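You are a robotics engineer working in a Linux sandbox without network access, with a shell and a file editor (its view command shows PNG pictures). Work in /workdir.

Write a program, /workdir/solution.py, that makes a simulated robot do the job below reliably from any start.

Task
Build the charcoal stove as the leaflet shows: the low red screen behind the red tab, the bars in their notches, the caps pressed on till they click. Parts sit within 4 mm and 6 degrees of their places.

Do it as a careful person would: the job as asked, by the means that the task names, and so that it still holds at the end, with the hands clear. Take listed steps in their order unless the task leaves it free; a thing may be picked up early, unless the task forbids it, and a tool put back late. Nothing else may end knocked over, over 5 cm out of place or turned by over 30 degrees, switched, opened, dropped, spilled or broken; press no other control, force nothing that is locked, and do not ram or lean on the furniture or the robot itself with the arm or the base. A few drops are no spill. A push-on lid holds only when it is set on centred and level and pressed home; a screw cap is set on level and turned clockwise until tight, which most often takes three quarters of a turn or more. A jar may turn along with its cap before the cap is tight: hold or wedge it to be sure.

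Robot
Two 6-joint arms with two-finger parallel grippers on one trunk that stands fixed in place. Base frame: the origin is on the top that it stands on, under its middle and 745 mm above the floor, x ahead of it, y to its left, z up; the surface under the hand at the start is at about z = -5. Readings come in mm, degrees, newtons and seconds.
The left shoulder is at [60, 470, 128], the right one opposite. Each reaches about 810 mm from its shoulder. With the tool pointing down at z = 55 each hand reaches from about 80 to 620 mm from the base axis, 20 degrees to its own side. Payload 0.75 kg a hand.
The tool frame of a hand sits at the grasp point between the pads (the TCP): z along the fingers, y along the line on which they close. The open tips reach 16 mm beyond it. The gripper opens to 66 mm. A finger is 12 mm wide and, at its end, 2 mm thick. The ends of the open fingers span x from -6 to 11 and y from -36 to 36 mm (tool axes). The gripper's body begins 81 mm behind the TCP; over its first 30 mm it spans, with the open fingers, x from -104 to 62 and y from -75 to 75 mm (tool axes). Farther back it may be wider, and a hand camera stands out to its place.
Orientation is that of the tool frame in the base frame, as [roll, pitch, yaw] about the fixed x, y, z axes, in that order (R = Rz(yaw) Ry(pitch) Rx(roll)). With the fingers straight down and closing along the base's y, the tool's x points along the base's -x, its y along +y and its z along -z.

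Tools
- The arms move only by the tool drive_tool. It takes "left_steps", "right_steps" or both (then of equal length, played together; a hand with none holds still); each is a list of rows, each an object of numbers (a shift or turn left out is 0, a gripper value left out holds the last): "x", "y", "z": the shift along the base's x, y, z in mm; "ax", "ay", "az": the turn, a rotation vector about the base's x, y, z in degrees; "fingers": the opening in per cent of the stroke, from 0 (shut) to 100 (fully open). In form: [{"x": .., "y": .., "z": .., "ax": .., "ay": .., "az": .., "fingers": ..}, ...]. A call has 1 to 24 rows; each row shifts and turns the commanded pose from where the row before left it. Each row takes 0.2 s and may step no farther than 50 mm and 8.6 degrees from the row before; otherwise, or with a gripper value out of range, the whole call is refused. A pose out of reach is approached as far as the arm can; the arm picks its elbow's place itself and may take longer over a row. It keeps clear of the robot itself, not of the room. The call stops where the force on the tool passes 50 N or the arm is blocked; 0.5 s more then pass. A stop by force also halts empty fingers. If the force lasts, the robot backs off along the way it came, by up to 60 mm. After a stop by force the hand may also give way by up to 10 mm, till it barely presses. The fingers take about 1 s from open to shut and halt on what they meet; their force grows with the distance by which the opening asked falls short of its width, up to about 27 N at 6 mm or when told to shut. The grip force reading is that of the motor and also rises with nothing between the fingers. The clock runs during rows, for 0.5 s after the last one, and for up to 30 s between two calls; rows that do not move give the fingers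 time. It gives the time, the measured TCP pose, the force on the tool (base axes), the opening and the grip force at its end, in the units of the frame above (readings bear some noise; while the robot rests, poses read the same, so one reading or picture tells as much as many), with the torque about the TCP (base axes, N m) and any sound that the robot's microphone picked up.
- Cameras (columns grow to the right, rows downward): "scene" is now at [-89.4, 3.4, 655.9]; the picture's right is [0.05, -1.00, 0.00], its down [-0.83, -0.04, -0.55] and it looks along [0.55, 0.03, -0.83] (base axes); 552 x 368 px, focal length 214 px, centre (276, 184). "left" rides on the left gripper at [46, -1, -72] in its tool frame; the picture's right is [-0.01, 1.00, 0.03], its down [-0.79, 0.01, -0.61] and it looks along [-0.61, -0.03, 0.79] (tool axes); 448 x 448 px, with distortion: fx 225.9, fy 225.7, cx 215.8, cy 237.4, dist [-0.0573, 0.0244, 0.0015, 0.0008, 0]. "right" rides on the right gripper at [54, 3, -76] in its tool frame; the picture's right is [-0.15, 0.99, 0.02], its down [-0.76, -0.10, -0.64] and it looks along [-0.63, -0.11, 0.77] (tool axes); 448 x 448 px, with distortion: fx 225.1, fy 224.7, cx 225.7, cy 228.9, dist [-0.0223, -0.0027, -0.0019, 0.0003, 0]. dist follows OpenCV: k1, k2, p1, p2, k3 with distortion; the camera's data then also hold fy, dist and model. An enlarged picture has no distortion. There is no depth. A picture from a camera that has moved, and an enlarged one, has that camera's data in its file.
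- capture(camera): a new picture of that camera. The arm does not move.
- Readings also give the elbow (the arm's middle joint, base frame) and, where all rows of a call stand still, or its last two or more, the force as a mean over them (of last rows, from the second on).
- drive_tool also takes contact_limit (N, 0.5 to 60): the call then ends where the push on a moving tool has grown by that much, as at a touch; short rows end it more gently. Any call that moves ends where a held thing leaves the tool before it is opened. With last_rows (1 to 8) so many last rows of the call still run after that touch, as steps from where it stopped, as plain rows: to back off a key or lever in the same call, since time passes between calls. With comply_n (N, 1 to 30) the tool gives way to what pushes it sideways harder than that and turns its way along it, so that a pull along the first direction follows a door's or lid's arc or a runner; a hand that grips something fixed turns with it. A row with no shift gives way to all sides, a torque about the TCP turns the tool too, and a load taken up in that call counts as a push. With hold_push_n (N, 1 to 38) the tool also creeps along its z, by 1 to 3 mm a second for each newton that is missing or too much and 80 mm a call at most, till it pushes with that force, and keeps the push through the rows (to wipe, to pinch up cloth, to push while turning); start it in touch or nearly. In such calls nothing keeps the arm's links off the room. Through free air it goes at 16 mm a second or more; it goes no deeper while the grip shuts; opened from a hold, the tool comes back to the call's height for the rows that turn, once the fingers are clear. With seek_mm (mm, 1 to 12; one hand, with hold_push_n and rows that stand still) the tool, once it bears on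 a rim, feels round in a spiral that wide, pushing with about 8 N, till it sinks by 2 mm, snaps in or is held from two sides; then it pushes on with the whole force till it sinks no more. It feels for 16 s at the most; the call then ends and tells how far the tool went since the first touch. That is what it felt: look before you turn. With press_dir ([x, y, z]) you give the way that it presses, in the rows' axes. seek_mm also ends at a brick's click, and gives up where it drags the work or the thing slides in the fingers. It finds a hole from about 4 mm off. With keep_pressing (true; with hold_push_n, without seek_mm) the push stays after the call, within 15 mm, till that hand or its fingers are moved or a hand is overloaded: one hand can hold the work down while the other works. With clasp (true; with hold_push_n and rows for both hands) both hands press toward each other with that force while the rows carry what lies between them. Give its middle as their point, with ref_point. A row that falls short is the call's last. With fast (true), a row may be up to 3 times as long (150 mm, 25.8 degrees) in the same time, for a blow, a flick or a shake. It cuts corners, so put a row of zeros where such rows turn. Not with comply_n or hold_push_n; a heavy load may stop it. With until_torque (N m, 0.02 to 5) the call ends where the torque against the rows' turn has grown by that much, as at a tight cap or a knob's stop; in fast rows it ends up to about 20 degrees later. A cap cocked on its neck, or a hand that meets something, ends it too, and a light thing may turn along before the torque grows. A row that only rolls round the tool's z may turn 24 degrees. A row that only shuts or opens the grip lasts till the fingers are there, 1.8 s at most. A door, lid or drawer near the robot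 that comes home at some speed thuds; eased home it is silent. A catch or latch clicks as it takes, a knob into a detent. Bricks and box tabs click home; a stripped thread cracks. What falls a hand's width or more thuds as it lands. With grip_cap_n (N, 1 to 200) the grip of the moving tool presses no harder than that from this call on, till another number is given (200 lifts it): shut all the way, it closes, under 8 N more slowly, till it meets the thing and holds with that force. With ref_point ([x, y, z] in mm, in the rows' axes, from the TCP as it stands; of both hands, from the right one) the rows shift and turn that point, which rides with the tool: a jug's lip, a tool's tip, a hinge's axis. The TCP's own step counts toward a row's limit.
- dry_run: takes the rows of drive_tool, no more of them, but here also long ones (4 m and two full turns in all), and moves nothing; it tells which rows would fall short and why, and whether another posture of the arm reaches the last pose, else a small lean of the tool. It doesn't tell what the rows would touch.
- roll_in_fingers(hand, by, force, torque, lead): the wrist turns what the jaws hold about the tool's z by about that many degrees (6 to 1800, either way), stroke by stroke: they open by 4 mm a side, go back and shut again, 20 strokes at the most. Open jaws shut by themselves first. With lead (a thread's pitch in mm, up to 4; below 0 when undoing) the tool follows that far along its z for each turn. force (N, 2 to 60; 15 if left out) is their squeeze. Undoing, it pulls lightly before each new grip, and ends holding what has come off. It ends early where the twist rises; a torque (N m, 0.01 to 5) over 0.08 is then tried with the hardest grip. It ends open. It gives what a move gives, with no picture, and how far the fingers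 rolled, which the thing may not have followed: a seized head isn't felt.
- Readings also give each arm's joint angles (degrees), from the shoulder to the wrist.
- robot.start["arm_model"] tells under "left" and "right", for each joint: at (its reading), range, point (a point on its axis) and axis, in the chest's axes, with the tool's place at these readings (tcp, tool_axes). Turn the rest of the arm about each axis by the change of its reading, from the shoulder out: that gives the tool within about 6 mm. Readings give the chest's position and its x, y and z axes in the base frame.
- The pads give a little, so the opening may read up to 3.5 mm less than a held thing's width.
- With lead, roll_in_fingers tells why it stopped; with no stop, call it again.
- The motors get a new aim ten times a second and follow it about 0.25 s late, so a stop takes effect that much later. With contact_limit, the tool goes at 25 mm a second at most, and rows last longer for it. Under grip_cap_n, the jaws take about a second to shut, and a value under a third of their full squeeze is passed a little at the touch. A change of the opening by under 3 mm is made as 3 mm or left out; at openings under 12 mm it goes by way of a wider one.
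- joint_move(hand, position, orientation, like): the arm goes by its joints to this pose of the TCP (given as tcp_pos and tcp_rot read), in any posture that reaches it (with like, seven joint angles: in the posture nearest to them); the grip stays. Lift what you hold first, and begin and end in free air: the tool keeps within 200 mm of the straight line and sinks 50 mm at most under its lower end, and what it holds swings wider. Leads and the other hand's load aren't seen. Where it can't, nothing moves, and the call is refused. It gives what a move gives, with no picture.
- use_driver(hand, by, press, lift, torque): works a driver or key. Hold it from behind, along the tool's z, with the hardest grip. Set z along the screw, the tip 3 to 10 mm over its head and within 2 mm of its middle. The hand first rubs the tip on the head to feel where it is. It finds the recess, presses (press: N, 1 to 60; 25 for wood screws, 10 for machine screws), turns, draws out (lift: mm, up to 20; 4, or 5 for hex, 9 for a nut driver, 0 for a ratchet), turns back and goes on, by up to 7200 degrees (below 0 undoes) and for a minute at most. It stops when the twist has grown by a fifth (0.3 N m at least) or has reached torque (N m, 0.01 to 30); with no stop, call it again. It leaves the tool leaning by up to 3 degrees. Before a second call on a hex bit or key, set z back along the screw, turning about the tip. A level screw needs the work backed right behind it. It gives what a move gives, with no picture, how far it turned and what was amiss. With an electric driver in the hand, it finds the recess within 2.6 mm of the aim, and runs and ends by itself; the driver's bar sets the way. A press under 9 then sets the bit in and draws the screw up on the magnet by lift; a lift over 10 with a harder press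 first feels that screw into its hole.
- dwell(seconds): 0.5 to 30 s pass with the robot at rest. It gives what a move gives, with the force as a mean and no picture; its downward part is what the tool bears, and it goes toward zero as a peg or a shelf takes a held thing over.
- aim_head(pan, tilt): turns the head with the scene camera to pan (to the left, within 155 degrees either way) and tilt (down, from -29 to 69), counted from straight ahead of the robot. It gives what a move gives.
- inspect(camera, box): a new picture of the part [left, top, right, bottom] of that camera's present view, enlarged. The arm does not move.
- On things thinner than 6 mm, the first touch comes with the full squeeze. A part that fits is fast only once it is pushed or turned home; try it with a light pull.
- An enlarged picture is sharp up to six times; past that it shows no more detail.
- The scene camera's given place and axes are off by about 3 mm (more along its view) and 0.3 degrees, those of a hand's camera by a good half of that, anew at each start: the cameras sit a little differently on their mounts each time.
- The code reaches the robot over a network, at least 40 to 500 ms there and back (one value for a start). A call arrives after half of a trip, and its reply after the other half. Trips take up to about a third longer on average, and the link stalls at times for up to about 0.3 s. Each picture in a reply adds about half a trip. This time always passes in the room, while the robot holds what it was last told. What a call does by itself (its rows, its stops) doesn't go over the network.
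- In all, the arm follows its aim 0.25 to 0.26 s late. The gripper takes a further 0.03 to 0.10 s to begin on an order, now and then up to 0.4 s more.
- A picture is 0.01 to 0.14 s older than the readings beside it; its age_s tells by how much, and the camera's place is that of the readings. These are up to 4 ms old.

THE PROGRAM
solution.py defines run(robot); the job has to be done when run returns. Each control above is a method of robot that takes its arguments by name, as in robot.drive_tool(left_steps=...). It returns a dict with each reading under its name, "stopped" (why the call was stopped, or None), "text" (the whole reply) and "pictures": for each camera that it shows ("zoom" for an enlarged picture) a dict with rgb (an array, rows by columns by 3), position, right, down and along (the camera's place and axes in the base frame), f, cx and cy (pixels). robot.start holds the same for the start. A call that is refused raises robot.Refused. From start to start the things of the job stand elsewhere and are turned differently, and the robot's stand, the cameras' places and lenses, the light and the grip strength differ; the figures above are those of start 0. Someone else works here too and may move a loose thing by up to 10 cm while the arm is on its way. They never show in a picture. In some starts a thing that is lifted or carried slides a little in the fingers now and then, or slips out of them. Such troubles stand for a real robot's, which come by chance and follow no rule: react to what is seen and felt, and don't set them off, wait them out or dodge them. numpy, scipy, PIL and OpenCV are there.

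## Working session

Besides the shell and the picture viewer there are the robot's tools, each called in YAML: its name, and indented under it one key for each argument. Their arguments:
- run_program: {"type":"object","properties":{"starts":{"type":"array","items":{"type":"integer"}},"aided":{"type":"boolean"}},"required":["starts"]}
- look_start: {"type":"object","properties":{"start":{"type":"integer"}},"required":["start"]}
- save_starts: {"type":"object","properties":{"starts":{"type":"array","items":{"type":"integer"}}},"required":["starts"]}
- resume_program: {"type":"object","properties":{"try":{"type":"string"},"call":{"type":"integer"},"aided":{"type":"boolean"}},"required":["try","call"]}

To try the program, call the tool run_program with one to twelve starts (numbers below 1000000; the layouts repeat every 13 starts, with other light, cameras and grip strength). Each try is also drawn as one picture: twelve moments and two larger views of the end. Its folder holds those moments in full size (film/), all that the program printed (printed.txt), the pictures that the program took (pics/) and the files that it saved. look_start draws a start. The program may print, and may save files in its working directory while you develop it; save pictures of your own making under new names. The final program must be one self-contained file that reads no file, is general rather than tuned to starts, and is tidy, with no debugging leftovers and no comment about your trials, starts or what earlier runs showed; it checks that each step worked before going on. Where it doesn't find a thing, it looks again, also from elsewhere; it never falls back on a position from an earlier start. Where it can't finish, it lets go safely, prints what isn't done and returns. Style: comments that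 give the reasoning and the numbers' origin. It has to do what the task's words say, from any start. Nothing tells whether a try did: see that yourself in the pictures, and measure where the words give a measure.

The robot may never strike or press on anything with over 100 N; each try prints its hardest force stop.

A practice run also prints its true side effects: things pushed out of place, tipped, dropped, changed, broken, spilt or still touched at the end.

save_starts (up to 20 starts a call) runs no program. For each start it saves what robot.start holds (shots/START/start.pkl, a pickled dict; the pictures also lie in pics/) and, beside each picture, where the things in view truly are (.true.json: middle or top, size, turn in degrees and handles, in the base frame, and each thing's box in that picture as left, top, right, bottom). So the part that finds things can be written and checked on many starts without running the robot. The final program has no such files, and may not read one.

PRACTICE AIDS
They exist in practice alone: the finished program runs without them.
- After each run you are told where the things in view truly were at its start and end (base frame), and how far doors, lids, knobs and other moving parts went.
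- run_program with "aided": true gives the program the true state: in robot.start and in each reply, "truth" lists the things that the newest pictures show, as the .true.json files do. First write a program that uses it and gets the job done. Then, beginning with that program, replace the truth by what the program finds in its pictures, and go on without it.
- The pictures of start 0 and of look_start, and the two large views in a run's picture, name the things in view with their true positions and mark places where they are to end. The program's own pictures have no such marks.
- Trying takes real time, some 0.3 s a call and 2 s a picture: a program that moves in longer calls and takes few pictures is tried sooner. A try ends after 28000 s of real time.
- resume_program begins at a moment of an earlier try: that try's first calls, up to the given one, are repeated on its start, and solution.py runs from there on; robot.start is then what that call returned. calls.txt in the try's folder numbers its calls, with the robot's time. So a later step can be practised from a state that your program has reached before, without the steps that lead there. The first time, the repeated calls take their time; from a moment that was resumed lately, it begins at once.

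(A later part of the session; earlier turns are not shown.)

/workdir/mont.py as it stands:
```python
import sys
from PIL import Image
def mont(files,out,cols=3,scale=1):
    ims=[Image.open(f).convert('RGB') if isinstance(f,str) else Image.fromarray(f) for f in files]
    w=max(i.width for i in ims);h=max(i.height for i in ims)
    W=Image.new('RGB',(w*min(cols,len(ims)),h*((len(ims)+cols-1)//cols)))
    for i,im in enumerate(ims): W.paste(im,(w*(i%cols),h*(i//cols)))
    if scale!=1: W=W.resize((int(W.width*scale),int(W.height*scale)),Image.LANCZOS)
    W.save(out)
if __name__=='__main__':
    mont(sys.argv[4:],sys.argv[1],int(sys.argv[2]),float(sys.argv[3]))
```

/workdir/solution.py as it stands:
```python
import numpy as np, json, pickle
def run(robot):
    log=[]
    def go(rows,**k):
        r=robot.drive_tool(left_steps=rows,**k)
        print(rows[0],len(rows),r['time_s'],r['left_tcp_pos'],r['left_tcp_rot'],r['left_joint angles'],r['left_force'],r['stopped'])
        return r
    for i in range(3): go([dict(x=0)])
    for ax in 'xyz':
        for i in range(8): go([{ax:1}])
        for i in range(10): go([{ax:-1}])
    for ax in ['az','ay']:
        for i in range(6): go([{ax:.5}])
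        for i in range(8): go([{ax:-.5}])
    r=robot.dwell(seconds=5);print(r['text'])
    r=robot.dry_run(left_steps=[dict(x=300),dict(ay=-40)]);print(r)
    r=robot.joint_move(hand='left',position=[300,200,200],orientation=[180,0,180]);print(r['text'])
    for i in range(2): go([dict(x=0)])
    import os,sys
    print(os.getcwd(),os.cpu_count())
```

```bash
cd /workdir; cat $(ls -d runs/* | tail -1)/printed.txt
```

```text
{'x': 0} 1 0.8 [326.9, 131.6, 245.2] [179.3, -0.6, 179.8] [51.7, 15.5, 0.0, 66.2, 0.0, 99.3, 51.5] [-3.1, 3.1, -2.4] None
{'x': 0} 1 1.8 [326.9, 131.6, 245.2] [179.3, -0.6, 179.8] [51.7, 15.5, 0.0, 66.2, 0.0, 99.3, 51.5] [-3.3, 3.4, -2.4] None
{'x': 0} 1 2.7 [326.9, 131.6, 245.2] [179.3, -0.6, 179.8] [51.7, 15.5, 0.0, 66.2, 0.0, 99.3, 51.5] [-2.4, 3.4, -2.7] None
{'x': 1} 1 3.6 [326.9, 131.7, 245.1] [179.3, -0.6, 179.8] [51.7, 15.5, 0.0, 66.2, 0.0, 99.3, 51.5] [-5.4, 6.6, -5.0] None
{'x': 1} 1 4.6 [327.6, 132.2, 245.1] [179.3, -0.6, 179.8] [51.6, 15.5, 0.0, 66.2, 0.0, 99.3, 51.4] [-6.4, 7.7, -6.5] None
{'x': 1} 1 5.6 [327.9, 131.9, 246.4] [179.4, -0.5, 179.8] [51.6, 15.5, 0.0, 65.9, 0.0, 99.4, 51.3] [-7.1, 9.4, -6.5] None
{'x': 1} 1 6.5 [329.8, 132.1, 245.7] [179.4, -0.5, 179.8] [51.4, 15.7, 0.0, 65.7, 0.0, 99.4, 51.2] [-9.2, 9.5, -5.9] None
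{'x': 1} 1 7.4 [330.2, 131.5, 246.6] [179.4, -0.5, 179.8] [51.4, 15.8, 0.0, 65.4, 0.0, 99.6, 51.1] [-7.6, 10.4, -6.9] None
{'x': 1} 1 8.3 [330.7, 131.4, 247.1] [179.4, -0.5, 179.8] [51.3, 16.0, 0.0, 65.1, 0.0, 99.7, 51.1] [-7.8, 10.3, -7.5] None
{'x': 1} 1 9.3 [332.4, 132.6, 246.9] [179.4, -0.5, 179.8] [51.1, 16.0, 0.0, 65.1, 0.0, 99.7, 50.8] [-7.4, 9.2, -6.0] None
{'x': 1} 1 10.2 [332.4, 132.6, 246.9] [179.4, -0.5, 179.8] [51.1, 16.0, 0.0, 65.1, 0.0, 99.7, 50.8] [-8.0, 8.9, -5.9] None
{'x': -1} 1 11.2 [332.4, 132.6, 246.9] [179.4, -0.5, 179.8] [51.1, 16.0, 0.0, 65.1, 0.0, 99.7, 50.8] [-4.8, 6.2, -5.3] None
{'x': -1} 1 12.1 [332.4, 132.6, 246.9] [179.4, -0.5, 179.8] [51.1, 16.0, 0.0, 65.1, 0.0, 99.7, 50.8] [-0.3, 0.4, 1.2] None
{'x': -1} 1 13.0 [332.4, 132.6, 246.9] [179.4, -0.5, 179.8] [51.1, 16.0, 0.0, 65.1, 0.0, 99.7, 50.8] [1.2, 0.0, 0.4] None
{'x': -1} 1 13.9 [332.1, 132.9, 244.8] [179.3, -0.6, 179.8] [51.1, 16.0, 0.0, 65.4, 0.0, 99.6, 50.8] [5.2, -6.3, 4.4] None
{'x': -1} 1 14.9 [332.0, 132.9, 244.7] [179.2, -0.6, 179.8] [51.1, 16.0, 0.0, 65.5, 0.0, 99.5, 50.8] [4.0, -4.4, 3.5] None
{'x': -1} 1 15.8 [331.8, 132.7, 244.5] [179.2, -0.6, 179.8] [51.1, 16.0, 0.0, 65.5, 0.0, 99.5, 50.9] [4.4, -3.4, 2.6] None
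{'x': -1} 1 16.8 [329.7, 132.3, 242.4] [178.9, -0.8, 179.8] [51.4, 16.0, 0.0, 65.9, 0.0, 99.4, 51.1] [7.4, -9.7, 5.3] None
{'x': -1} 1 17.7 [328.9, 131.5, 242.4] [179.0, -0.8, 179.8] [51.5, 16.0, 0.0, 66.0, 0.0, 99.4, 51.3] [4.2, -4.7, 0.8] None
{'x': -1} 1 18.6 [328.4, 131.1, 242.4] [179.0, -0.8, 179.9] [51.6, 16.0, 0.0, 66.0, 0.0, 99.4, 51.4] [7.9, -9.5, 5.0] None
{'x': -1} 1 19.5 [326.8, 130.3, 241.8] [178.9, -0.9, 179.8] [51.8, 16.0, 0.0, 66.1, 0.0, 99.4, 51.6] [9.5, -11.1, 4.5] None
{'y': 1} 1 20.5 [326.5, 130.8, 240.7] [178.7, -1.0, 179.8] [51.8, 16.0, 0.0, 66.3, 0.0, 99.4, 51.6] [6.7, -8.7, 2.9] None
{'y': 1} 1 21.4 [326.2, 131.1, 240.5] [178.7, -1.1, 179.8] [51.8, 15.9, 0.0, 66.5, 0.0, 99.4, 51.6] [10.2, -12.8, 5.9] None
{'y': 1} 1 22.3 [325.4, 132.4, 240.0] [178.6, -1.1, 179.8] [51.8, 15.7, 0.0, 66.9, 0.0, 99.3, 51.6] [9.9, -12.7, 4.8] None
{'y': 1} 1 23.2 [325.5, 132.9, 239.6] [178.6, -1.1, 179.8] [51.8, 15.6, 0.0, 67.0, 0.0, 99.2, 51.5] [9.1, -12.2, 5.9] None
{'y': 1} 1 24.2 [325.8, 134.2, 239.5] [178.6, -1.1, 179.8] [51.6, 15.3, 0.0, 67.5, 0.0, 99.0, 51.4] [9.4, -13.2, 5.8] None
{'y': 1} 1 25.1 [325.8, 134.2, 239.5] [178.6, -1.1, 179.8] [51.6, 15.3, 0.0, 67.5, 0.0, 99.0, 51.4] [9.1, -12.3, 6.3] None
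{'y': 1} 1 26.1 [324.7, 135.5, 239.4] [178.6, -1.1, 179.8] [51.6, 15.0, 0.0, 68.0, 0.0, 98.8, 51.4] [9.8, -12.6, 5.6] None
{'y': 1} 1 27.0 [324.8, 137.3, 239.6] [178.6, -1.1, 179.8] [51.5, 14.7, 0.0, 68.4, 0.0, 98.7, 51.2] [8.9, -13.0, 5.5] None
{'y': -1} 1 27.9 [324.8, 137.3, 239.6] [178.6, -1.1, 179.8] [51.5, 14.7, 0.0, 68.4, 0.0, 98.7, 51.2] [7.6, -9.3, 3.9] None
{'y': -1} 1 28.8 [324.8, 137.4, 239.5] [178.6, -1.1, 179.8] [51.5, 14.7, 0.0, 68.4, 0.0, 98.7, 51.2] [-0.4, 0.1, -4.4] None
{'y': -1} 1 29.8 [325.0, 137.1, 240.1] [178.7, -1.0, 179.8] [51.5, 14.7, 0.0, 68.3, 0.0, 98.7, 51.2] [-2.8, 3.6, -5.5] None
{'y': -1} 1 30.7 [325.0, 137.1, 240.1] [178.7, -1.0, 179.8] [51.5, 14.7, 0.0, 68.3, 0.0, 98.7, 51.2] [-2.3, 4.1, -5.0] None
{'y': -1} 1 31.6 [325.8, 136.1, 242.7] [179.0, -0.8, 179.8] [51.5, 14.7, 0.0, 67.8, 0.0, 98.7, 51.3] [-6.1, 7.2, -7.0] None
{'y': -1} 1 32.6 [325.6, 135.9, 243.1] [179.1, -0.7, 179.9] [51.5, 14.7, 0.0, 67.8, 0.0, 98.8, 51.3] [-4.9, 6.7, -7.4] None
{'y': -1} 1 33.5 [325.6, 135.6, 244.3] [179.2, -0.7, 179.9] [51.5, 14.7, 0.0, 67.5, 0.0, 98.9, 51.4] [-5.7, 8.1, -7.0] None
{'y': -1} 1 34.5 [325.3, 134.3, 246.5] [179.4, -0.5, 179.8] [51.7, 14.7, 0.0, 67.1, 0.0, 99.0, 51.5] [-7.8, 10.3, -7.2] None
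{'y': -1} 1 35.4 [326.2, 133.3, 246.8] [179.4, -0.5, 179.8] [51.7, 15.0, 0.0, 66.5, 0.0, 99.2, 51.5] [-7.9, 10.3, -7.0] None
{'y': -1} 1 36.4 [325.5, 131.9, 246.2] [179.4, -0.5, 179.8] [51.8, 15.2, 0.0, 66.4, 0.0, 99.2, 51.6] [-7.9, 10.6, -6.6] None
{'z': 1} 1 37.3 [325.4, 131.8, 247.3] [179.4, -0.5, 179.8] [51.9, 15.2, 0.0, 66.1, 0.0, 99.4, 51.7] [-4.9, 7.5, -5.1] None
{'z': 1} 1 38.3 [325.7, 131.5, 248.6] [179.4, -0.5, 179.8] [51.9, 15.3, 0.0, 65.7, 0.0, 99.8, 51.7] [-8.4, 10.9, -7.7] None
{'z': 1} 1 39.2 [325.4, 131.9, 248.6] [179.3, -0.6, 179.8] [51.9, 15.3, 0.0, 65.7, 0.0, 99.9, 51.7] [-6.1, 8.9, -7.9] None
{'z': 1} 1 40.2 [325.5, 131.7, 250.7] [179.4, -0.5, 179.8] [51.9, 15.4, 0.0, 65.3, 0.0, 100.2, 51.7] [-8.0, 9.6, -7.1] None
{'z': 1} 1 41.2 [325.6, 131.6, 251.1] [179.4, -0.5, 179.8] [51.9, 15.4, 0.0, 65.2, 0.0, 100.3, 51.7] [-4.0, 5.4, -4.1] None
{'z': 1} 1 42.1 [325.3, 132.1, 251.1] [179.3, -0.6, 179.8] [51.9, 15.4, 0.0, 65.2, 0.0, 100.4, 51.7] [-6.7, 8.8, -7.4] None
{'z': 1} 1 43.1 [324.8, 131.9, 251.6] [179.3, -0.6, 179.8] [51.9, 15.4, 0.0, 65.1, 0.0, 100.5, 51.7] [-5.6, 8.2, -4.9] None
{'z': 1} 1 44.0 [324.5, 131.4, 254.0] [179.4, -0.5, 179.8] [52.0, 15.4, 0.0, 64.6, 0.0, 100.8, 51.8] [-8.1, 10.0, -6.3] None
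{'z': -1} 1 44.9 [324.5, 131.4, 254.0] [179.4, -0.5, 179.8] [52.0, 15.4, 0.0, 64.6, 0.0, 100.8, 51.8] [-7.3, 10.4, -6.7] None
{'z': -1} 1 45.9 [324.5, 131.4, 254.0] [179.4, -0.5, 179.8] [52.0, 15.4, 0.0, 64.6, 0.0, 100.8, 51.8] [-1.6, 2.8, -1.5] None
{'z': -1} 1 46.8 [324.9, 130.9, 253.9] [179.5, -0.4, 179.8] [52.0, 15.4, 0.0, 64.6, 0.0, 100.7, 51.7] [3.4, -3.8, 5.3] None
{'z': -1} 1 47.8 [324.9, 130.9, 252.2] [179.5, -0.4, 179.8] [52.0, 15.4, 0.0, 64.9, 0.0, 100.4, 51.7] [3.9, -4.6, 5.9] None
{'z': -1} 1 48.7 [324.6, 130.9, 250.1] [179.3, -0.6, 179.8] [52.0, 15.4, 0.0, 65.3, 0.0, 100.2, 51.8] [3.2, -4.9, 6.2] None
{'z': -1} 1 49.6 [324.5, 130.9, 249.9] [179.3, -0.6, 179.8] [52.0, 15.4, 0.0, 65.4, 0.0, 100.1, 51.8] [1.9, -2.6, 4.3] None
{'z': -1} 1 50.6 [324.8, 130.5, 249.0] [179.4, -0.5, 179.8] [52.0, 15.4, 0.0, 65.5, 0.0, 99.9, 51.8] [3.9, -4.5, 5.7] None
{'z': -1} 1 51.5 [325.0, 130.0, 248.0] [179.5, -0.4, 179.8] [52.0, 15.4, 0.0, 65.7, 0.0, 99.6, 51.8] [3.2, -5.5, 5.1] None
{'z': -1} 1 52.4 [325.2, 129.7, 247.8] [179.5, -0.4, 179.8] [52.0, 15.4, 0.0, 65.7, 0.0, 99.5, 51.8] [0.3, 0.1, 3.3] None
{'z': -1} 1 53.4 [325.3, 129.8, 245.8] [179.5, -0.4, 179.8] [52.1, 15.4, 0.0, 66.1, 0.0, 99.2, 51.8] [3.8, -4.1, 5.2] None
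{'az': 0.5} 1 54.3 [325.6, 129.5, 244.2] [179.5, -0.4, -179.8] [52.1, 15.4, 0.0, 66.4, 0.0, 98.9, 52.2] [5.0, -6.0, 4.9] None
{'az': 0.5} 1 55.2 [325.4, 129.7, 243.7] [179.4, -0.5, -179.4] [52.1, 15.4, 0.0, 66.5, 0.0, 98.9, 52.6] [5.3, -6.8, 5.9] None
{'az': 0.5} 1 56.2 [325.2, 130.1, 243.2] [179.3, -0.5, -179.0] [52.1, 15.4, 0.0, 66.6, 0.0, 98.9, 53.0] [6.3, -5.8, 4.6] None
{'az': 0.5} 1 57.1 [325.2, 130.1, 243.2] [179.3, -0.5, -178.4] [52.0, 15.4, 0.0, 66.7, 0.0, 98.8, 53.6] [1.6, -2.8, 1.8] None
{'az': 0.5} 1 58.1 [325.2, 130.1, 243.2] [179.3, -0.5, -178.1] [52.1, 15.4, 0.0, 66.7, 0.0, 98.8, 53.9] [-2.4, 2.7, -2.5] None
{'az': 0.5} 1 59.0 [325.2, 130.1, 243.2] [179.3, -0.5, -177.5] [52.1, 15.4, 0.0, 66.7, 0.0, 98.8, 54.5] [-1.8, 2.0, -3.0] None
{'az': -0.5} 1 60.0 [325.2, 130.1, 243.2] [179.3, -0.5, -177.4] [52.1, 15.4, 0.0, 66.7, 0.0, 98.8, 54.6] [-2.3, 2.8, -2.6] None
{'az': -0.5} 1 60.9 [325.2, 130.1, 243.2] [179.3, -0.5, -178.1] [52.1, 15.4, 0.0, 66.7, 0.0, 98.8, 53.9] [-1.6, 3.0, -2.7] None
{'az': -0.5} 1 61.9 [325.2, 130.1, 243.2] [179.3, -0.5, -178.5] [52.1, 15.4, 0.0, 66.7, 0.0, 98.8, 53.5] [-2.6, 2.7, -2.1] None
{'az': -0.5} 1 62.9 [325.2, 130.1, 243.2] [179.3, -0.5, -178.9] [52.1, 15.4, 0.0, 66.7, 0.0, 98.8, 53.1] [0.9, -0.7, 1.2] None
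{'az': -0.5} 1 63.8 [325.2, 130.1, 243.2] [179.3, -0.5, -179.6] [52.1, 15.4, 0.0, 66.7, 0.0, 98.8, 52.5] [0.2, -0.8, 2.1] None
{'az': -0.5} 1 64.8 [325.2, 130.1, 243.2] [179.3, -0.5, 180.0] [52.1, 15.4, 0.0, 66.7, 0.0, 98.8, 52.0] [-2.2, 3.3, -2.7] None
{'az': -0.5} 1 65.7 [325.2, 130.1, 243.2] [179.3, -0.6, 179.6] [52.1, 15.4, 0.0, 66.7, 0.0, 98.8, 51.6] [-1.9, 2.4, -2.5] None
{'az': -0.5} 1 66.6 [325.2, 130.1, 243.2] [179.3, -0.6, 179.0] [52.1, 15.4, 0.0, 66.7, 0.0, 98.8, 51.0] [1.3, -1.0, 1.1] None
{'ay': 0.5} 1 67.5 [324.4, 129.6, 243.0] [179.5, -0.8, 178.9] [52.0, 15.4, 0.0, 66.7, 0.4, 98.9, 50.9] [-4.4, 4.6, -4.4] None
{'ay': 0.5} 1 68.5 [323.1, 130.9, 244.4] [179.2, -1.3, 178.9] [52.0, 15.4, 0.0, 66.4, 0.5, 99.6, 50.9] [-9.2, 10.4, -8.0] None
{'ay': 0.5} 1 69.4 [323.2, 130.7, 244.9] [179.4, -1.6, 178.9] [51.8, 15.6, 0.0, 66.1, 0.9, 99.8, 50.8] [-7.4, 9.4, -7.3] None
{'ay': 0.5} 1 70.3 [323.6, 131.9, 245.0] [179.3, -2.3, 178.9] [51.4, 15.8, 0.0, 65.8, 1.4, 100.4, 50.5] [-8.2, 9.2, -7.5] None
{'ay': 0.5} 1 71.3 [323.5, 130.9, 244.4] [179.4, -2.6, 178.9] [51.4, 16.1, 0.0, 65.5, 1.7, 100.6, 50.5] [-8.8, 10.6, -6.4] None
{'ay': 0.5} 1 72.2 [323.5, 130.6, 244.4] [179.3, -3.2, 178.9] [51.2, 16.4, 0.0, 64.9, 2.1, 101.2, 50.4] [-7.8, 11.0, -7.1] None
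{'ay': -0.5} 1 73.2 [323.5, 130.6, 244.3] [179.3, -3.2, 178.9] [51.2, 16.5, 0.0, 64.8, 2.1, 101.3, 50.4] [-7.7, 7.1, -5.3] None
{'ay': -0.5} 1 74.1 [324.5, 130.9, 244.5] [179.1, -3.0, 179.0] [51.2, 16.5, 0.0, 64.8, 1.8, 101.3, 50.4] [-1.8, 1.6, -0.3] None
{'ay': -0.5} 1 75.1 [325.7, 129.5, 243.5] [179.1, -2.2, 179.0] [51.5, 16.5, 0.0, 65.0, 1.2, 100.6, 50.6] [4.1, -4.3, 3.0] None
{'ay': -0.5} 1 76.0 [326.4, 128.8, 240.0] [179.3, -2.1, 179.0] [51.5, 16.5, 0.0, 65.6, 1.2, 99.8, 50.6] [7.5, -9.1, 6.3] None
{'ay': -0.5} 1 77.0 [326.4, 128.8, 239.8] [178.8, -1.6, 178.9] [51.8, 16.5, 0.0, 65.6, 0.5, 99.7, 50.7] [5.4, -5.3, 3.0] None
{'ay': -0.5} 1 78.0 [327.4, 128.1, 238.2] [178.7, -1.1, 178.9] [52.0, 16.5, 0.0, 65.9, 0.0, 99.3, 50.9] [9.8, -11.6, 6.3] None
{'ay': -0.5} 1 79.1 [326.8, 128.5, 237.9] [178.9, -0.6, 178.9] [52.1, 16.0, 0.0, 66.8, -0.3, 98.5, 51.0] [9.0, -10.8, 4.4] None
{'ay': -0.5} 1 80.0 [326.7, 128.5, 237.5] [178.6, -0.2, 178.9] [52.3, 16.0, 0.0, 66.9, -0.7, 98.4, 51.1] [10.5, -12.3, 5.1] None
time_s: 85.8
left_tcp_pos: [326.7, 128.5, 237.5]
left_tcp_rot: [178.6, -0.2, 178.9]
left_force: [10.0, -12.2, 5.1]
left_mean force: [10.09, -12.79, 5.88]
left_moment: [0.16, 0.26, -0.01]
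left_grip_width: 66.0
left_grasp_force: 0.0
left_joint angles: [52.4, 16.0, 0.0, 66.9, -0.7, 98.4, 51.1]
left_elbow: [145.0, 359.0, 399.9]
right_tcp_pos: [315.0, -160.1, 238.1]
right_tcp_rot: [-179.2, -0.5, -179.8]
right_force: [0.3, 0.2, -0.2]
right_mean force: [0.54, 0.25, 0.05]
right_moment: [0.09, 0.03, 0.03]
right_grip_width: 66.0
right_grasp_force: 0.1
right_joint angles: [50.6, 8.9, 0.0, 76.8, -0.1, 95.2, 50.4]
right_elbow: [127.0, -388.9, 415.1]
chest position: [0.1, 0.1, 128.0]
chest axes: [[1.0, 0.0, 0.0], [0.0, 1.0, 0.0], [0.0, 0.0, 1.0]]
head pan, tilt: [9.3, 58.9]
{'stopped': None, 'text': 'left hand would fall short: row 1, 2 (row 1: the arm is stretched; short by 174.0 mm and 0.0 degrees; no clear posture reaches the last pose from here; it does with the tool turned by [-1.0, -30.0, 0.0] degrees about the base axes)', 'left hand would fall short': 'row 1, 2 (row 1: the arm is stretched; short by 174.0 mm and 0.0 degrees; no clear posture reaches the last pose from here; it does with the tool turned by [-1.0, -30.0, 0.0] degrees about the base axes)', 'pictures': {}}
time_s: 87.5
left_tcp_pos: [300.5, 198.4, 191.7]
left_tcp_rot: [178.6, -0.8, 179.9]
left_force: [7.2, -9.9, 2.9]
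left_moment: [0.26, 0.1, -0.01]
left_grip_width: 66.0
left_grasp_force: 0.1
left_joint angles: [48.7, 2.0, 0.0, 94.5, -0.3, 85.0, 48.5]
left_elbow: [106.0, 417.2, 426.0]
right_tcp_pos: [315.0, -160.1, 238.1]
right_tcp_rot: [-179.2, -0.5, -179.8]
right_force: [0.8, 0.5, 0.7]
right_moment: [0.1, 0.0, 0.02]
right_grip_width: 66.0
right_grasp_force: 0.1
right_joint angles: [50.6, 8.9, 0.0, 76.8, -0.1, 95.2, 50.4]
right_elbow: [127.0, -388.9, 415.1]
chest position: [0.1, 0.1, 128.0]
chest axes: [[1.0, 0.0, 0.0], [0.0, 1.0, 0.0], [0.0, 0.0, 1.0]]
head pan, tilt: [9.3, 58.9]
{'x': 0} 1 88.4 [300.3, 198.9, 191.0] [178.7, -0.9, 179.9] [48.6, 2.0, 0.0, 94.7, -0.2, 84.9, 48.4] [7.7, -8.8, 3.6] None
{'x': 0} 1 89.4 [300.3, 198.9, 191.0] [178.7, -0.9, 179.9] [48.6, 2.0, 0.0, 94.7, -0.2, 84.9, 48.4] [7.1, -9.0, 2.3] None
/workdir/runs/003_start13 2
```

```bash
mkdir -p /workdir/src /workdir/exp; cd /workdir; cat > src/a_geom.py <<'E'
import itertools

import cv2
import numpy as np
from scipy import ndimage
from scipy.spatial.transform import Rotation

# ----------------------------------------------------------------------------
# Poses: 4 x 4 matrices, lengths in mm, angles in degrees
# ----------------------------------------------------------------------------
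X, Y, Z = np.eye(3)
DEG = np.pi / 180


def unit(v):
    v = np.asarray(v, float)
    return v / np.maximum(np.linalg.norm(v, axis=-1, keepdims=True), 1e-9)


def norm(v):
    return float(np.linalg.norm(v))


def turn(rotvec):
    return cv2.Rodrigues(np.asarray(rotvec, float) * DEG)[0]


def rotvec(R):
    return Rotation.from_matrix(R[:3, :3]).as_rotvec() / DEG


def pose(p=(0, 0, 0), R=np.eye(3)):
    T = np.eye(4)
    T[:3, :3], T[:3, 3] = R, p
    return T


def flat_pose(x, y, z, yaw=0.0):
    return pose((x, y, z), turn(Z * yaw))


def inv(T):
    return pose(-T[:3, :3].T @ T[:3, 3], T[:3, :3].T)


def apply(T, points):
    return np.asarray(points, float) @ T[:3, :3].T + T[:3, 3]


def shifted(T, d):
    return pose(T[:3, 3] + d, T[:3, :3])


def nudged(T, d):
    """T moved by d = (shift, turn), both in T's own axes."""
    return T @ pose(d[:3], turn(d[3:6]))


def offset(A, B):
    """The d for which nudged(A, d) is B."""
    D = inv(A) @ B
    return np.r_[D[:3, 3], rotvec(D)]


def between(A, B, t):
    """The pose at share t of the straight way from A to B."""
    return nudged(A, offset(A, B) * t)


def yaw_of(T):
    return np.arctan2(T[1, 0], T[0, 0]) / DEG


def angle(a, b):
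    return float(np.arccos(np.clip(unit(a) @ unit(b), -1, 1)) / DEG)


def wrap(a, period=360.0):
    return (a + period / 2) % period - period / 2


E
cat > exp/lib0.py <<'E'
class Kin:
    def __init__(s, start, side):
        m=start['arm_model'][side]; P=np.array(m['point'])
        s.sign=np.sign(m['axis'][0][2])
        s.shoulder=P[1]+start['chest position']
        s.upper=norm(P[3]-P[1]); s.fore=norm(P[5]-P[3]); s.hand=norm(m['tcp']-P[5])
        s.crook=angle(P[3]-P[1],Z)-m['at'][1]
        s.range=np.delete(np.array(m['range']),2,0)
    def ik(s,T):
        w=T[:3,3]-s.hand*T[:3,2]-s.shoulder
        az=np.arctan2(w[1],w[0])/DEG; d=norm(w)
        if d>s.upper+s.fore-3: return None
        lean=np.arctan2(np.hypot(w[0],w[1]),w[2])/DEG
        a=np.arccos((s.upper**2+d*d-s.fore**2)/(2*s.upper*d))/DEG
        b=np.arccos((s.fore**2+d*d-s.upper**2)/(2*s.fore*d))/DEG
        q2=lean-a-s.crook; q3=lean+b-q2
        W=(turn(Z*az)@turn(Y*(q2+q3))).T@T[:3,:3]
        q4=np.arctan2(W[1,2],W[0,2])/DEG; q5=np.arccos(np.clip(W[2,2],-1,1))/DEG; q6=np.arctan2(W[2,1],-W[2,0])/DEG
        q=np.array([s.sign*az,q2,q3,s.sign*q4,q5,s.sign*q6])
        if (q<s.range[:,0]+2).any() or (q>s.range[:,1]-2).any(): return None
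        return q
def tcp(r,side):
    return pose(r[side+'_tcp_pos'],Rotation.from_euler('xyz',r[side+'_tcp_rot'],degrees=True).as_matrix())
DOWN=np.diag([-1.,1,-1])
class A0:
    def __init__(s,robot,side):
        s.robot=robot; s.side=side; s.kin=Kin(robot.start,side); s.cmd=tcp(robot.start,side); s.last=robot.start
    def go(s,T,fingers=None,step=35,still=2,**k):
        d=T[:3,3]-s.cmd[:3,3]; w=rotvec(T[:3,:3]@s.cmd[:3,:3].T)
        n=int(max(1,np.ceil(norm(d)/step),np.ceil(norm(w)/8)))
        row=dict(zip(['x','y','z','ax','ay','az'],map(float,np.r_[d,w]/n)))
        if fingers is not None: row['fingers']=fingers
        rows=[row]*n+[dict(x=0)]*still
        while rows:
            r=s.robot.drive_tool(**{s.side+'_steps':rows[:24]},**k); rows=rows[24:]
            if r['stopped'] or 'out of reach' in r['text']: print(r['text'])
        s.cmd=T; s.last=r
        return r
def look_pose(target,dist,az,el):
    # camera looks at target from distance, view direction azimuth az, depression el
    R=turn(Z*az)@turn(Y*(el-52.3))@DOWN
    along=R@np.array([-.61,0,.79]); c=np.array(target)-dist*along
    return pose(c-R@np.array([50,0,-74]),R)
E
cat > exp/e1.py <<'E'
import pickle
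def run(robot):
    L,R=A0(robot,'left'),A0(robot,'right'); data=[]
    def shot(a,cam,box=None,tag=''):
        r=robot.capture(camera=cam) if box is None else robot.inspect(camera=cam,box=box)
        p=list(r['pictures'].values())[0]
        data.append(dict(cam=cam,pic=p,read={k:v for k,v in a.last.items() if k!='pictures'},cmd=a.cmd,tag=tag))
    L.go(pose([230,520,300],DOWN)); R.go(pose([240,-450,300],DOWN))
    shot(L,'scene'); shot(L,'scene',[212,147,302,223],'base')
    B=[325,68,0]
    for az,el,dist in [(-55,60,300),(-55,75,300),(-55,50,280),(-55,35,300),(-90,50,300),(-120,55,300),(-150,60,300),(-180,65,300),(-120,75,300),(-55,60,300),(-20,45,300),(0,60,300),(30,60,280),(60,65,300),(90,75,300),(0,80,300),(-55,60,300)]:
        T=look_pose(B,dist,az,el); q=L.kin.ik(T); print(az,el,T[:3,3].round(),q)
        if q is None: continue
        L.go(T); shot(L,'left',tag='cal')
    T=look_pose([235,175,10],190,-40,60); L.go(T); shot(L,'left'); shot(L,'left',[160,170,290,300])
    L.go(shifted(T,Z*150))
    L.go(look_pose([310,311,20],230,0,55)); shot(L,'left'); shot(L,'left',[112,90,336,314])
    L.go(look_pose([310,311,20],230,-80,50)); shot(L,'left',[112,112,336,336])
    L.go(look_pose([520,374,60],260,0,35)); shot(L,'left'); shot(L,'left',[112,112,336,336])
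    L.go(pose([230,520,300],DOWN))
    for az,el,dist in [(60,55,320),(60,45,320),(60,35,350),(90,45,320),(110,50,320),(40,50,320),(20,50,320),(60,55,320)]:
        T=look_pose(B,dist,az,el); q=R.kin.ik(T); print(az,el,T[:3,3].round(),q)
        if q is None or T[2,3]<160: continue
        R.go(T); shot(R,'right',tag='cal')
    R.go(pose([300,-200,260],DOWN))
    R.go(look_pose([377,-229,130],150,0,70)); shot(R,'right'); shot(R,'right',[170,170,280,280])
    R.go(look_pose([377,-229,110],180,20,35)); shot(R,'right'); shot(R,'right',[150,150,300,300])
    R.go(pose([300,-100,220],DOWN))
    for f in (100,50,25,0):
        R.go(R.cmd,fingers=f,still=5); shot(R,'right',tag='fingers')
    shot(R,'scene',[280,90,380,190])
    R.go(pose([300,0,220],turn(Z*90)@turn(Y*-70)@DOWN),fingers=100); shot(R,'scene',[265,90,395,190])
    R.go(pose([300,0,220],turn(Z*90)@turn(Y*-70)@DOWN@turn(Z*-45))); shot(R,'scene',[265,90,395,190])
    R.go(pose([300,0,220],turn(Z*90)@turn(Y*-70)@DOWN@turn(Z*45))); shot(R,'scene',[265,90,395,190])
    pickle.dump(dict(start=robot.start,data=data),open('data.pkl','wb'))
E
cat src/a_geom.py exp/lib0.py exp/e1.py > solution.py
```

```text
(no output)
```

run_program:
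  starts: [0]
  aided: true

```text
start 0: the program ran to its end; ended at 103 s after 84 calls; force stops 0; side effects: none; picture: runs/004_start0/film.png
truly, at the start (base frame, mm): coal grate middle [310.0, 311.0, 15.0], turned 82.0 degrees; coal grate middle [321.0, 451.0, 15.0], turned 56.0 degrees; low screen middle [478.0, 376.0, 34.0], turned 86.0 degrees; notched screen middle [516.0, 374.0, 57.0], turned -94.0 degrees; notched screen middle [600.0, 367.0, 57.0], turned -94.0 degrees; tall screen middle [558.0, 370.0, 57.0], turned -94.0 degrees; grooved post middle [388.0, -165.0, 72.0], turned 81.0 degrees; grooved post middle [377.0, -229.0, 72.0], turned 81.0 degrees; grooved post middle [367.0, -293.0, 72.0], turned 81.0 degrees; grooved post middle [357.0, -357.0, 72.0], turned -6.0 degrees; pot bar middle [127.0, -221.0, 20.0], turned 81.0 degrees; pot bar middle [170.0, -224.0, 20.0], turned 76.0 degrees; pot bar middle [225.0, -231.0, 20.0], turned 80.0 degrees; post cap middle [313.0, -172.0, 14.0], turned -133.0 degrees; post cap middle [295.0, -235.0, 14.0], turned -114.0 degrees; post cap middle [297.0, -282.0, 14.0], turned 138.0 degrees
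truly, at the end (base frame, mm): coal grate middle [310.0, 311.0, 15.0], turned 82.0 degrees; coal grate middle [321.0, 451.0, 15.0], turned 56.0 degrees; low screen middle [478.0, 376.0, 34.0], turned 86.0 degrees; notched screen middle [516.0, 374.0, 57.0], turned -94.0 degrees; notched screen middle [600.0, 367.0, 57.0], turned -94.0 degrees; tall screen middle [558.0, 370.0, 57.0], turned -94.0 degrees; grooved post middle [388.0, -165.0, 72.0], turned 81.0 degrees; grooved post middle [377.0, -229.0, 72.0], turned 81.0 degrees; grooved post middle [367.0, -293.0, 72.0], turned 81.0 degrees; grooved post middle [357.0, -357.0, 72.0], turned -6.0 degrees; pot bar middle [127.0, -221.0, 20.0], turned 81.0 degrees; pot bar middle [170.0, -224.0, 20.0], turned 76.0 degrees; pot bar middle [225.0, -231.0, 20.0], turned 80.0 degrees; post cap middle [313.0, -172.0, 14.0], turned -133.0 degrees; post cap middle [295.0, -235.0, 14.0], turned -114.0 degrees; post cap middle [297.0, -282.0, 14.0], turned 138.0 degrees
845591  1.94541845]
-55 75 [291. 117. 202.] [ 56.56709303  29.60028913  55.32779548   0.68335376 117.76260604
   1.76408099]
-55 50 [252. 172. 142.] [ 5.72533244e+01  8.94663822e-03  1.06677959e+02 -9.56074189e-02
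  7.10148957e+01  2.28261423e+00]
-55 35 [224. 212. 116.] [ 58.16834961 -15.99752461 130.82305211  -1.26916586  47.90633451
   3.87614364]
-90 50 [325. 207. 158.] [ 43.86935434   2.98710043  99.98632826   1.71294527  75.43842181
 -46.53836466]
-120 55 [388. 176. 169.] [ 43.08065309  16.72524234  78.92901438  -2.64009613  84.96256824
 -76.67332965]
-150 60 [420. 123. 179.] [  46.93511485   28.06196721   59.53688524   -7.49999936   90.64495403
 -103.26453692]
-180 65 [419.  68. 188.] [  51.93592496   32.85170058   50.37624846   -9.96943715   88.87898282
 -128.557926  ]
-120 75 [355. 120. 202.] [ 58.43601719  27.18795121  59.3124122  -20.45912148 103.87064643
 -64.69870261]
-55 60 [262. 158. 179.] [56.96241838  8.04677289 89.50030775  0.26288735 90.14845591  1.94541845]
-20 45 [182. 120. 145.] [ 74.03558928   1.38197532 104.78737162  -6.2977894   69.64162268
  56.01239023]
0 60 [215.  68. 179.] [65.68129505 16.43809107 77.68844001  7.01410122 89.06738957 65.37122084]
30 60 [238.  18. 162.] [65.33101662 25.52675145 66.9669783   7.67842285 86.81531931 94.95010398]
60 65 [278. -13. 188.] [ 61.69045708  31.46273155  52.74352533  10.78312895  89.05893706
 122.14910216]
90 75 [325.   8. 202.] [ 55.45471792  21.89462206  67.76015871  13.31780431  71.80221432
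 143.35168439]
0 80 [283.  68. 206.] [ 51.85470256  33.01517898  50.11916551  23.40168532 113.01026122
  58.02755094]
-55 60 [262. 158. 179.] [56.96241838  8.04677289 89.50030775  0.26288735 90.14845591  1.94541845]
60 55 [257. -50. 185.] [64.79783111 23.16597376 65.94612366  0.22618634 93.57842796  4.80664718]
60 45 [242. -76. 159.] [65.5603458  10.48822858 90.08878771 -0.74107487 72.15836233  5.74262244]
60 35 [ 217. -119.  145.] [ 66.98891389  -3.59513304 112.19320312  -2.55536407  54.24991448
   8.16928718]
90 45 [325. -99. 159.] [ 52.54352504  15.74869073  82.58675557   4.56991172  75.90126225
 -38.34702582]
110 50 [377. -75. 173.] [ 50.45929574  30.25482109  56.81168126   1.98338146  91.76604408
 -59.4593738 ]
40 50 [208. -30. 173.] [71.90226571 19.87809419 73.44701702 -1.22042299 84.7231996  31.99380849]
20 50 [182.  16. 173.] [76.6896025  28.76874039 59.28769132 -1.92210725 90.67961041 56.64559952]
60 55 [257. -50. 185.] [64.79783111 23.16597376 65.94612366  0.22618634 93.57842796  4.80664718]
```

```bash
cd /workdir; D=$(ls -d runs/* | tail -1); ls $D $D/pics | tr '\n' ' '; python3 mont.py m1.png 6 0.6 $(ls $D/pics/*_left.png $D/pics/*_right.png); python3 mont.py m2.png 3 1 $D/pics/*zoom.png
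```

```text
runs/004_start0: calls.txt data.pkl film film.png pics printed.txt solution.py  runs/004_start0/pics: 000_left.json 000_left.png 000_right.json 000_right.png 000_scene.json 000_scene.png 004_scene.json 004_scene.png 005_zoom.json 005_zoom.png 007_left.json 007_left.png 010_left.json 010_left.png 012_left.json 012_left.png 014_left.json 014_left.png 017_left.json 017_left.png 019_left.json 019_left.png 021_left.json 021_left.png 024_left.json 024_left.png 026_left.json 026_left.png 029_left.json 029_left.png 031_left.json 031_left.png 033_left.json 033_left.png 036_left.json 036_left.png 038_left.json 038_left.png 040_left.json 040_left.png 043_left.json 043_left.png 045_left.json 045_left.png 047_left.json 047_left.png 048_zoom.json 048_zoom.png 052_left.json 052_left.png 053_zoom.json 053_zoom.png 056_zoom.json 056_zoom.png 058_left.json 058_left.png 059_zoom.json 059_zoom.png 063_right.json 063_right.png 066_right.json 066_right.png 068_right.json 068_right.png 070_right.json 070_right.png 073_right.json 073_right.png 076_right.json 076_right.png 077_zoom.json 077_zoom.png 080_right.json 080_right.png 081_zoom.json 081_zoom.png 084_right.json 084_right.png 087_right.json 087_right.png 089_right.json 089_right.png 091_right.json 091_right.png 092_zoom.json 092_zoom.png 095_zoom.json 095_zoom.png 097_zoom.json 097_zoom.png 100_zoom.json 100_zoom.png 
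```

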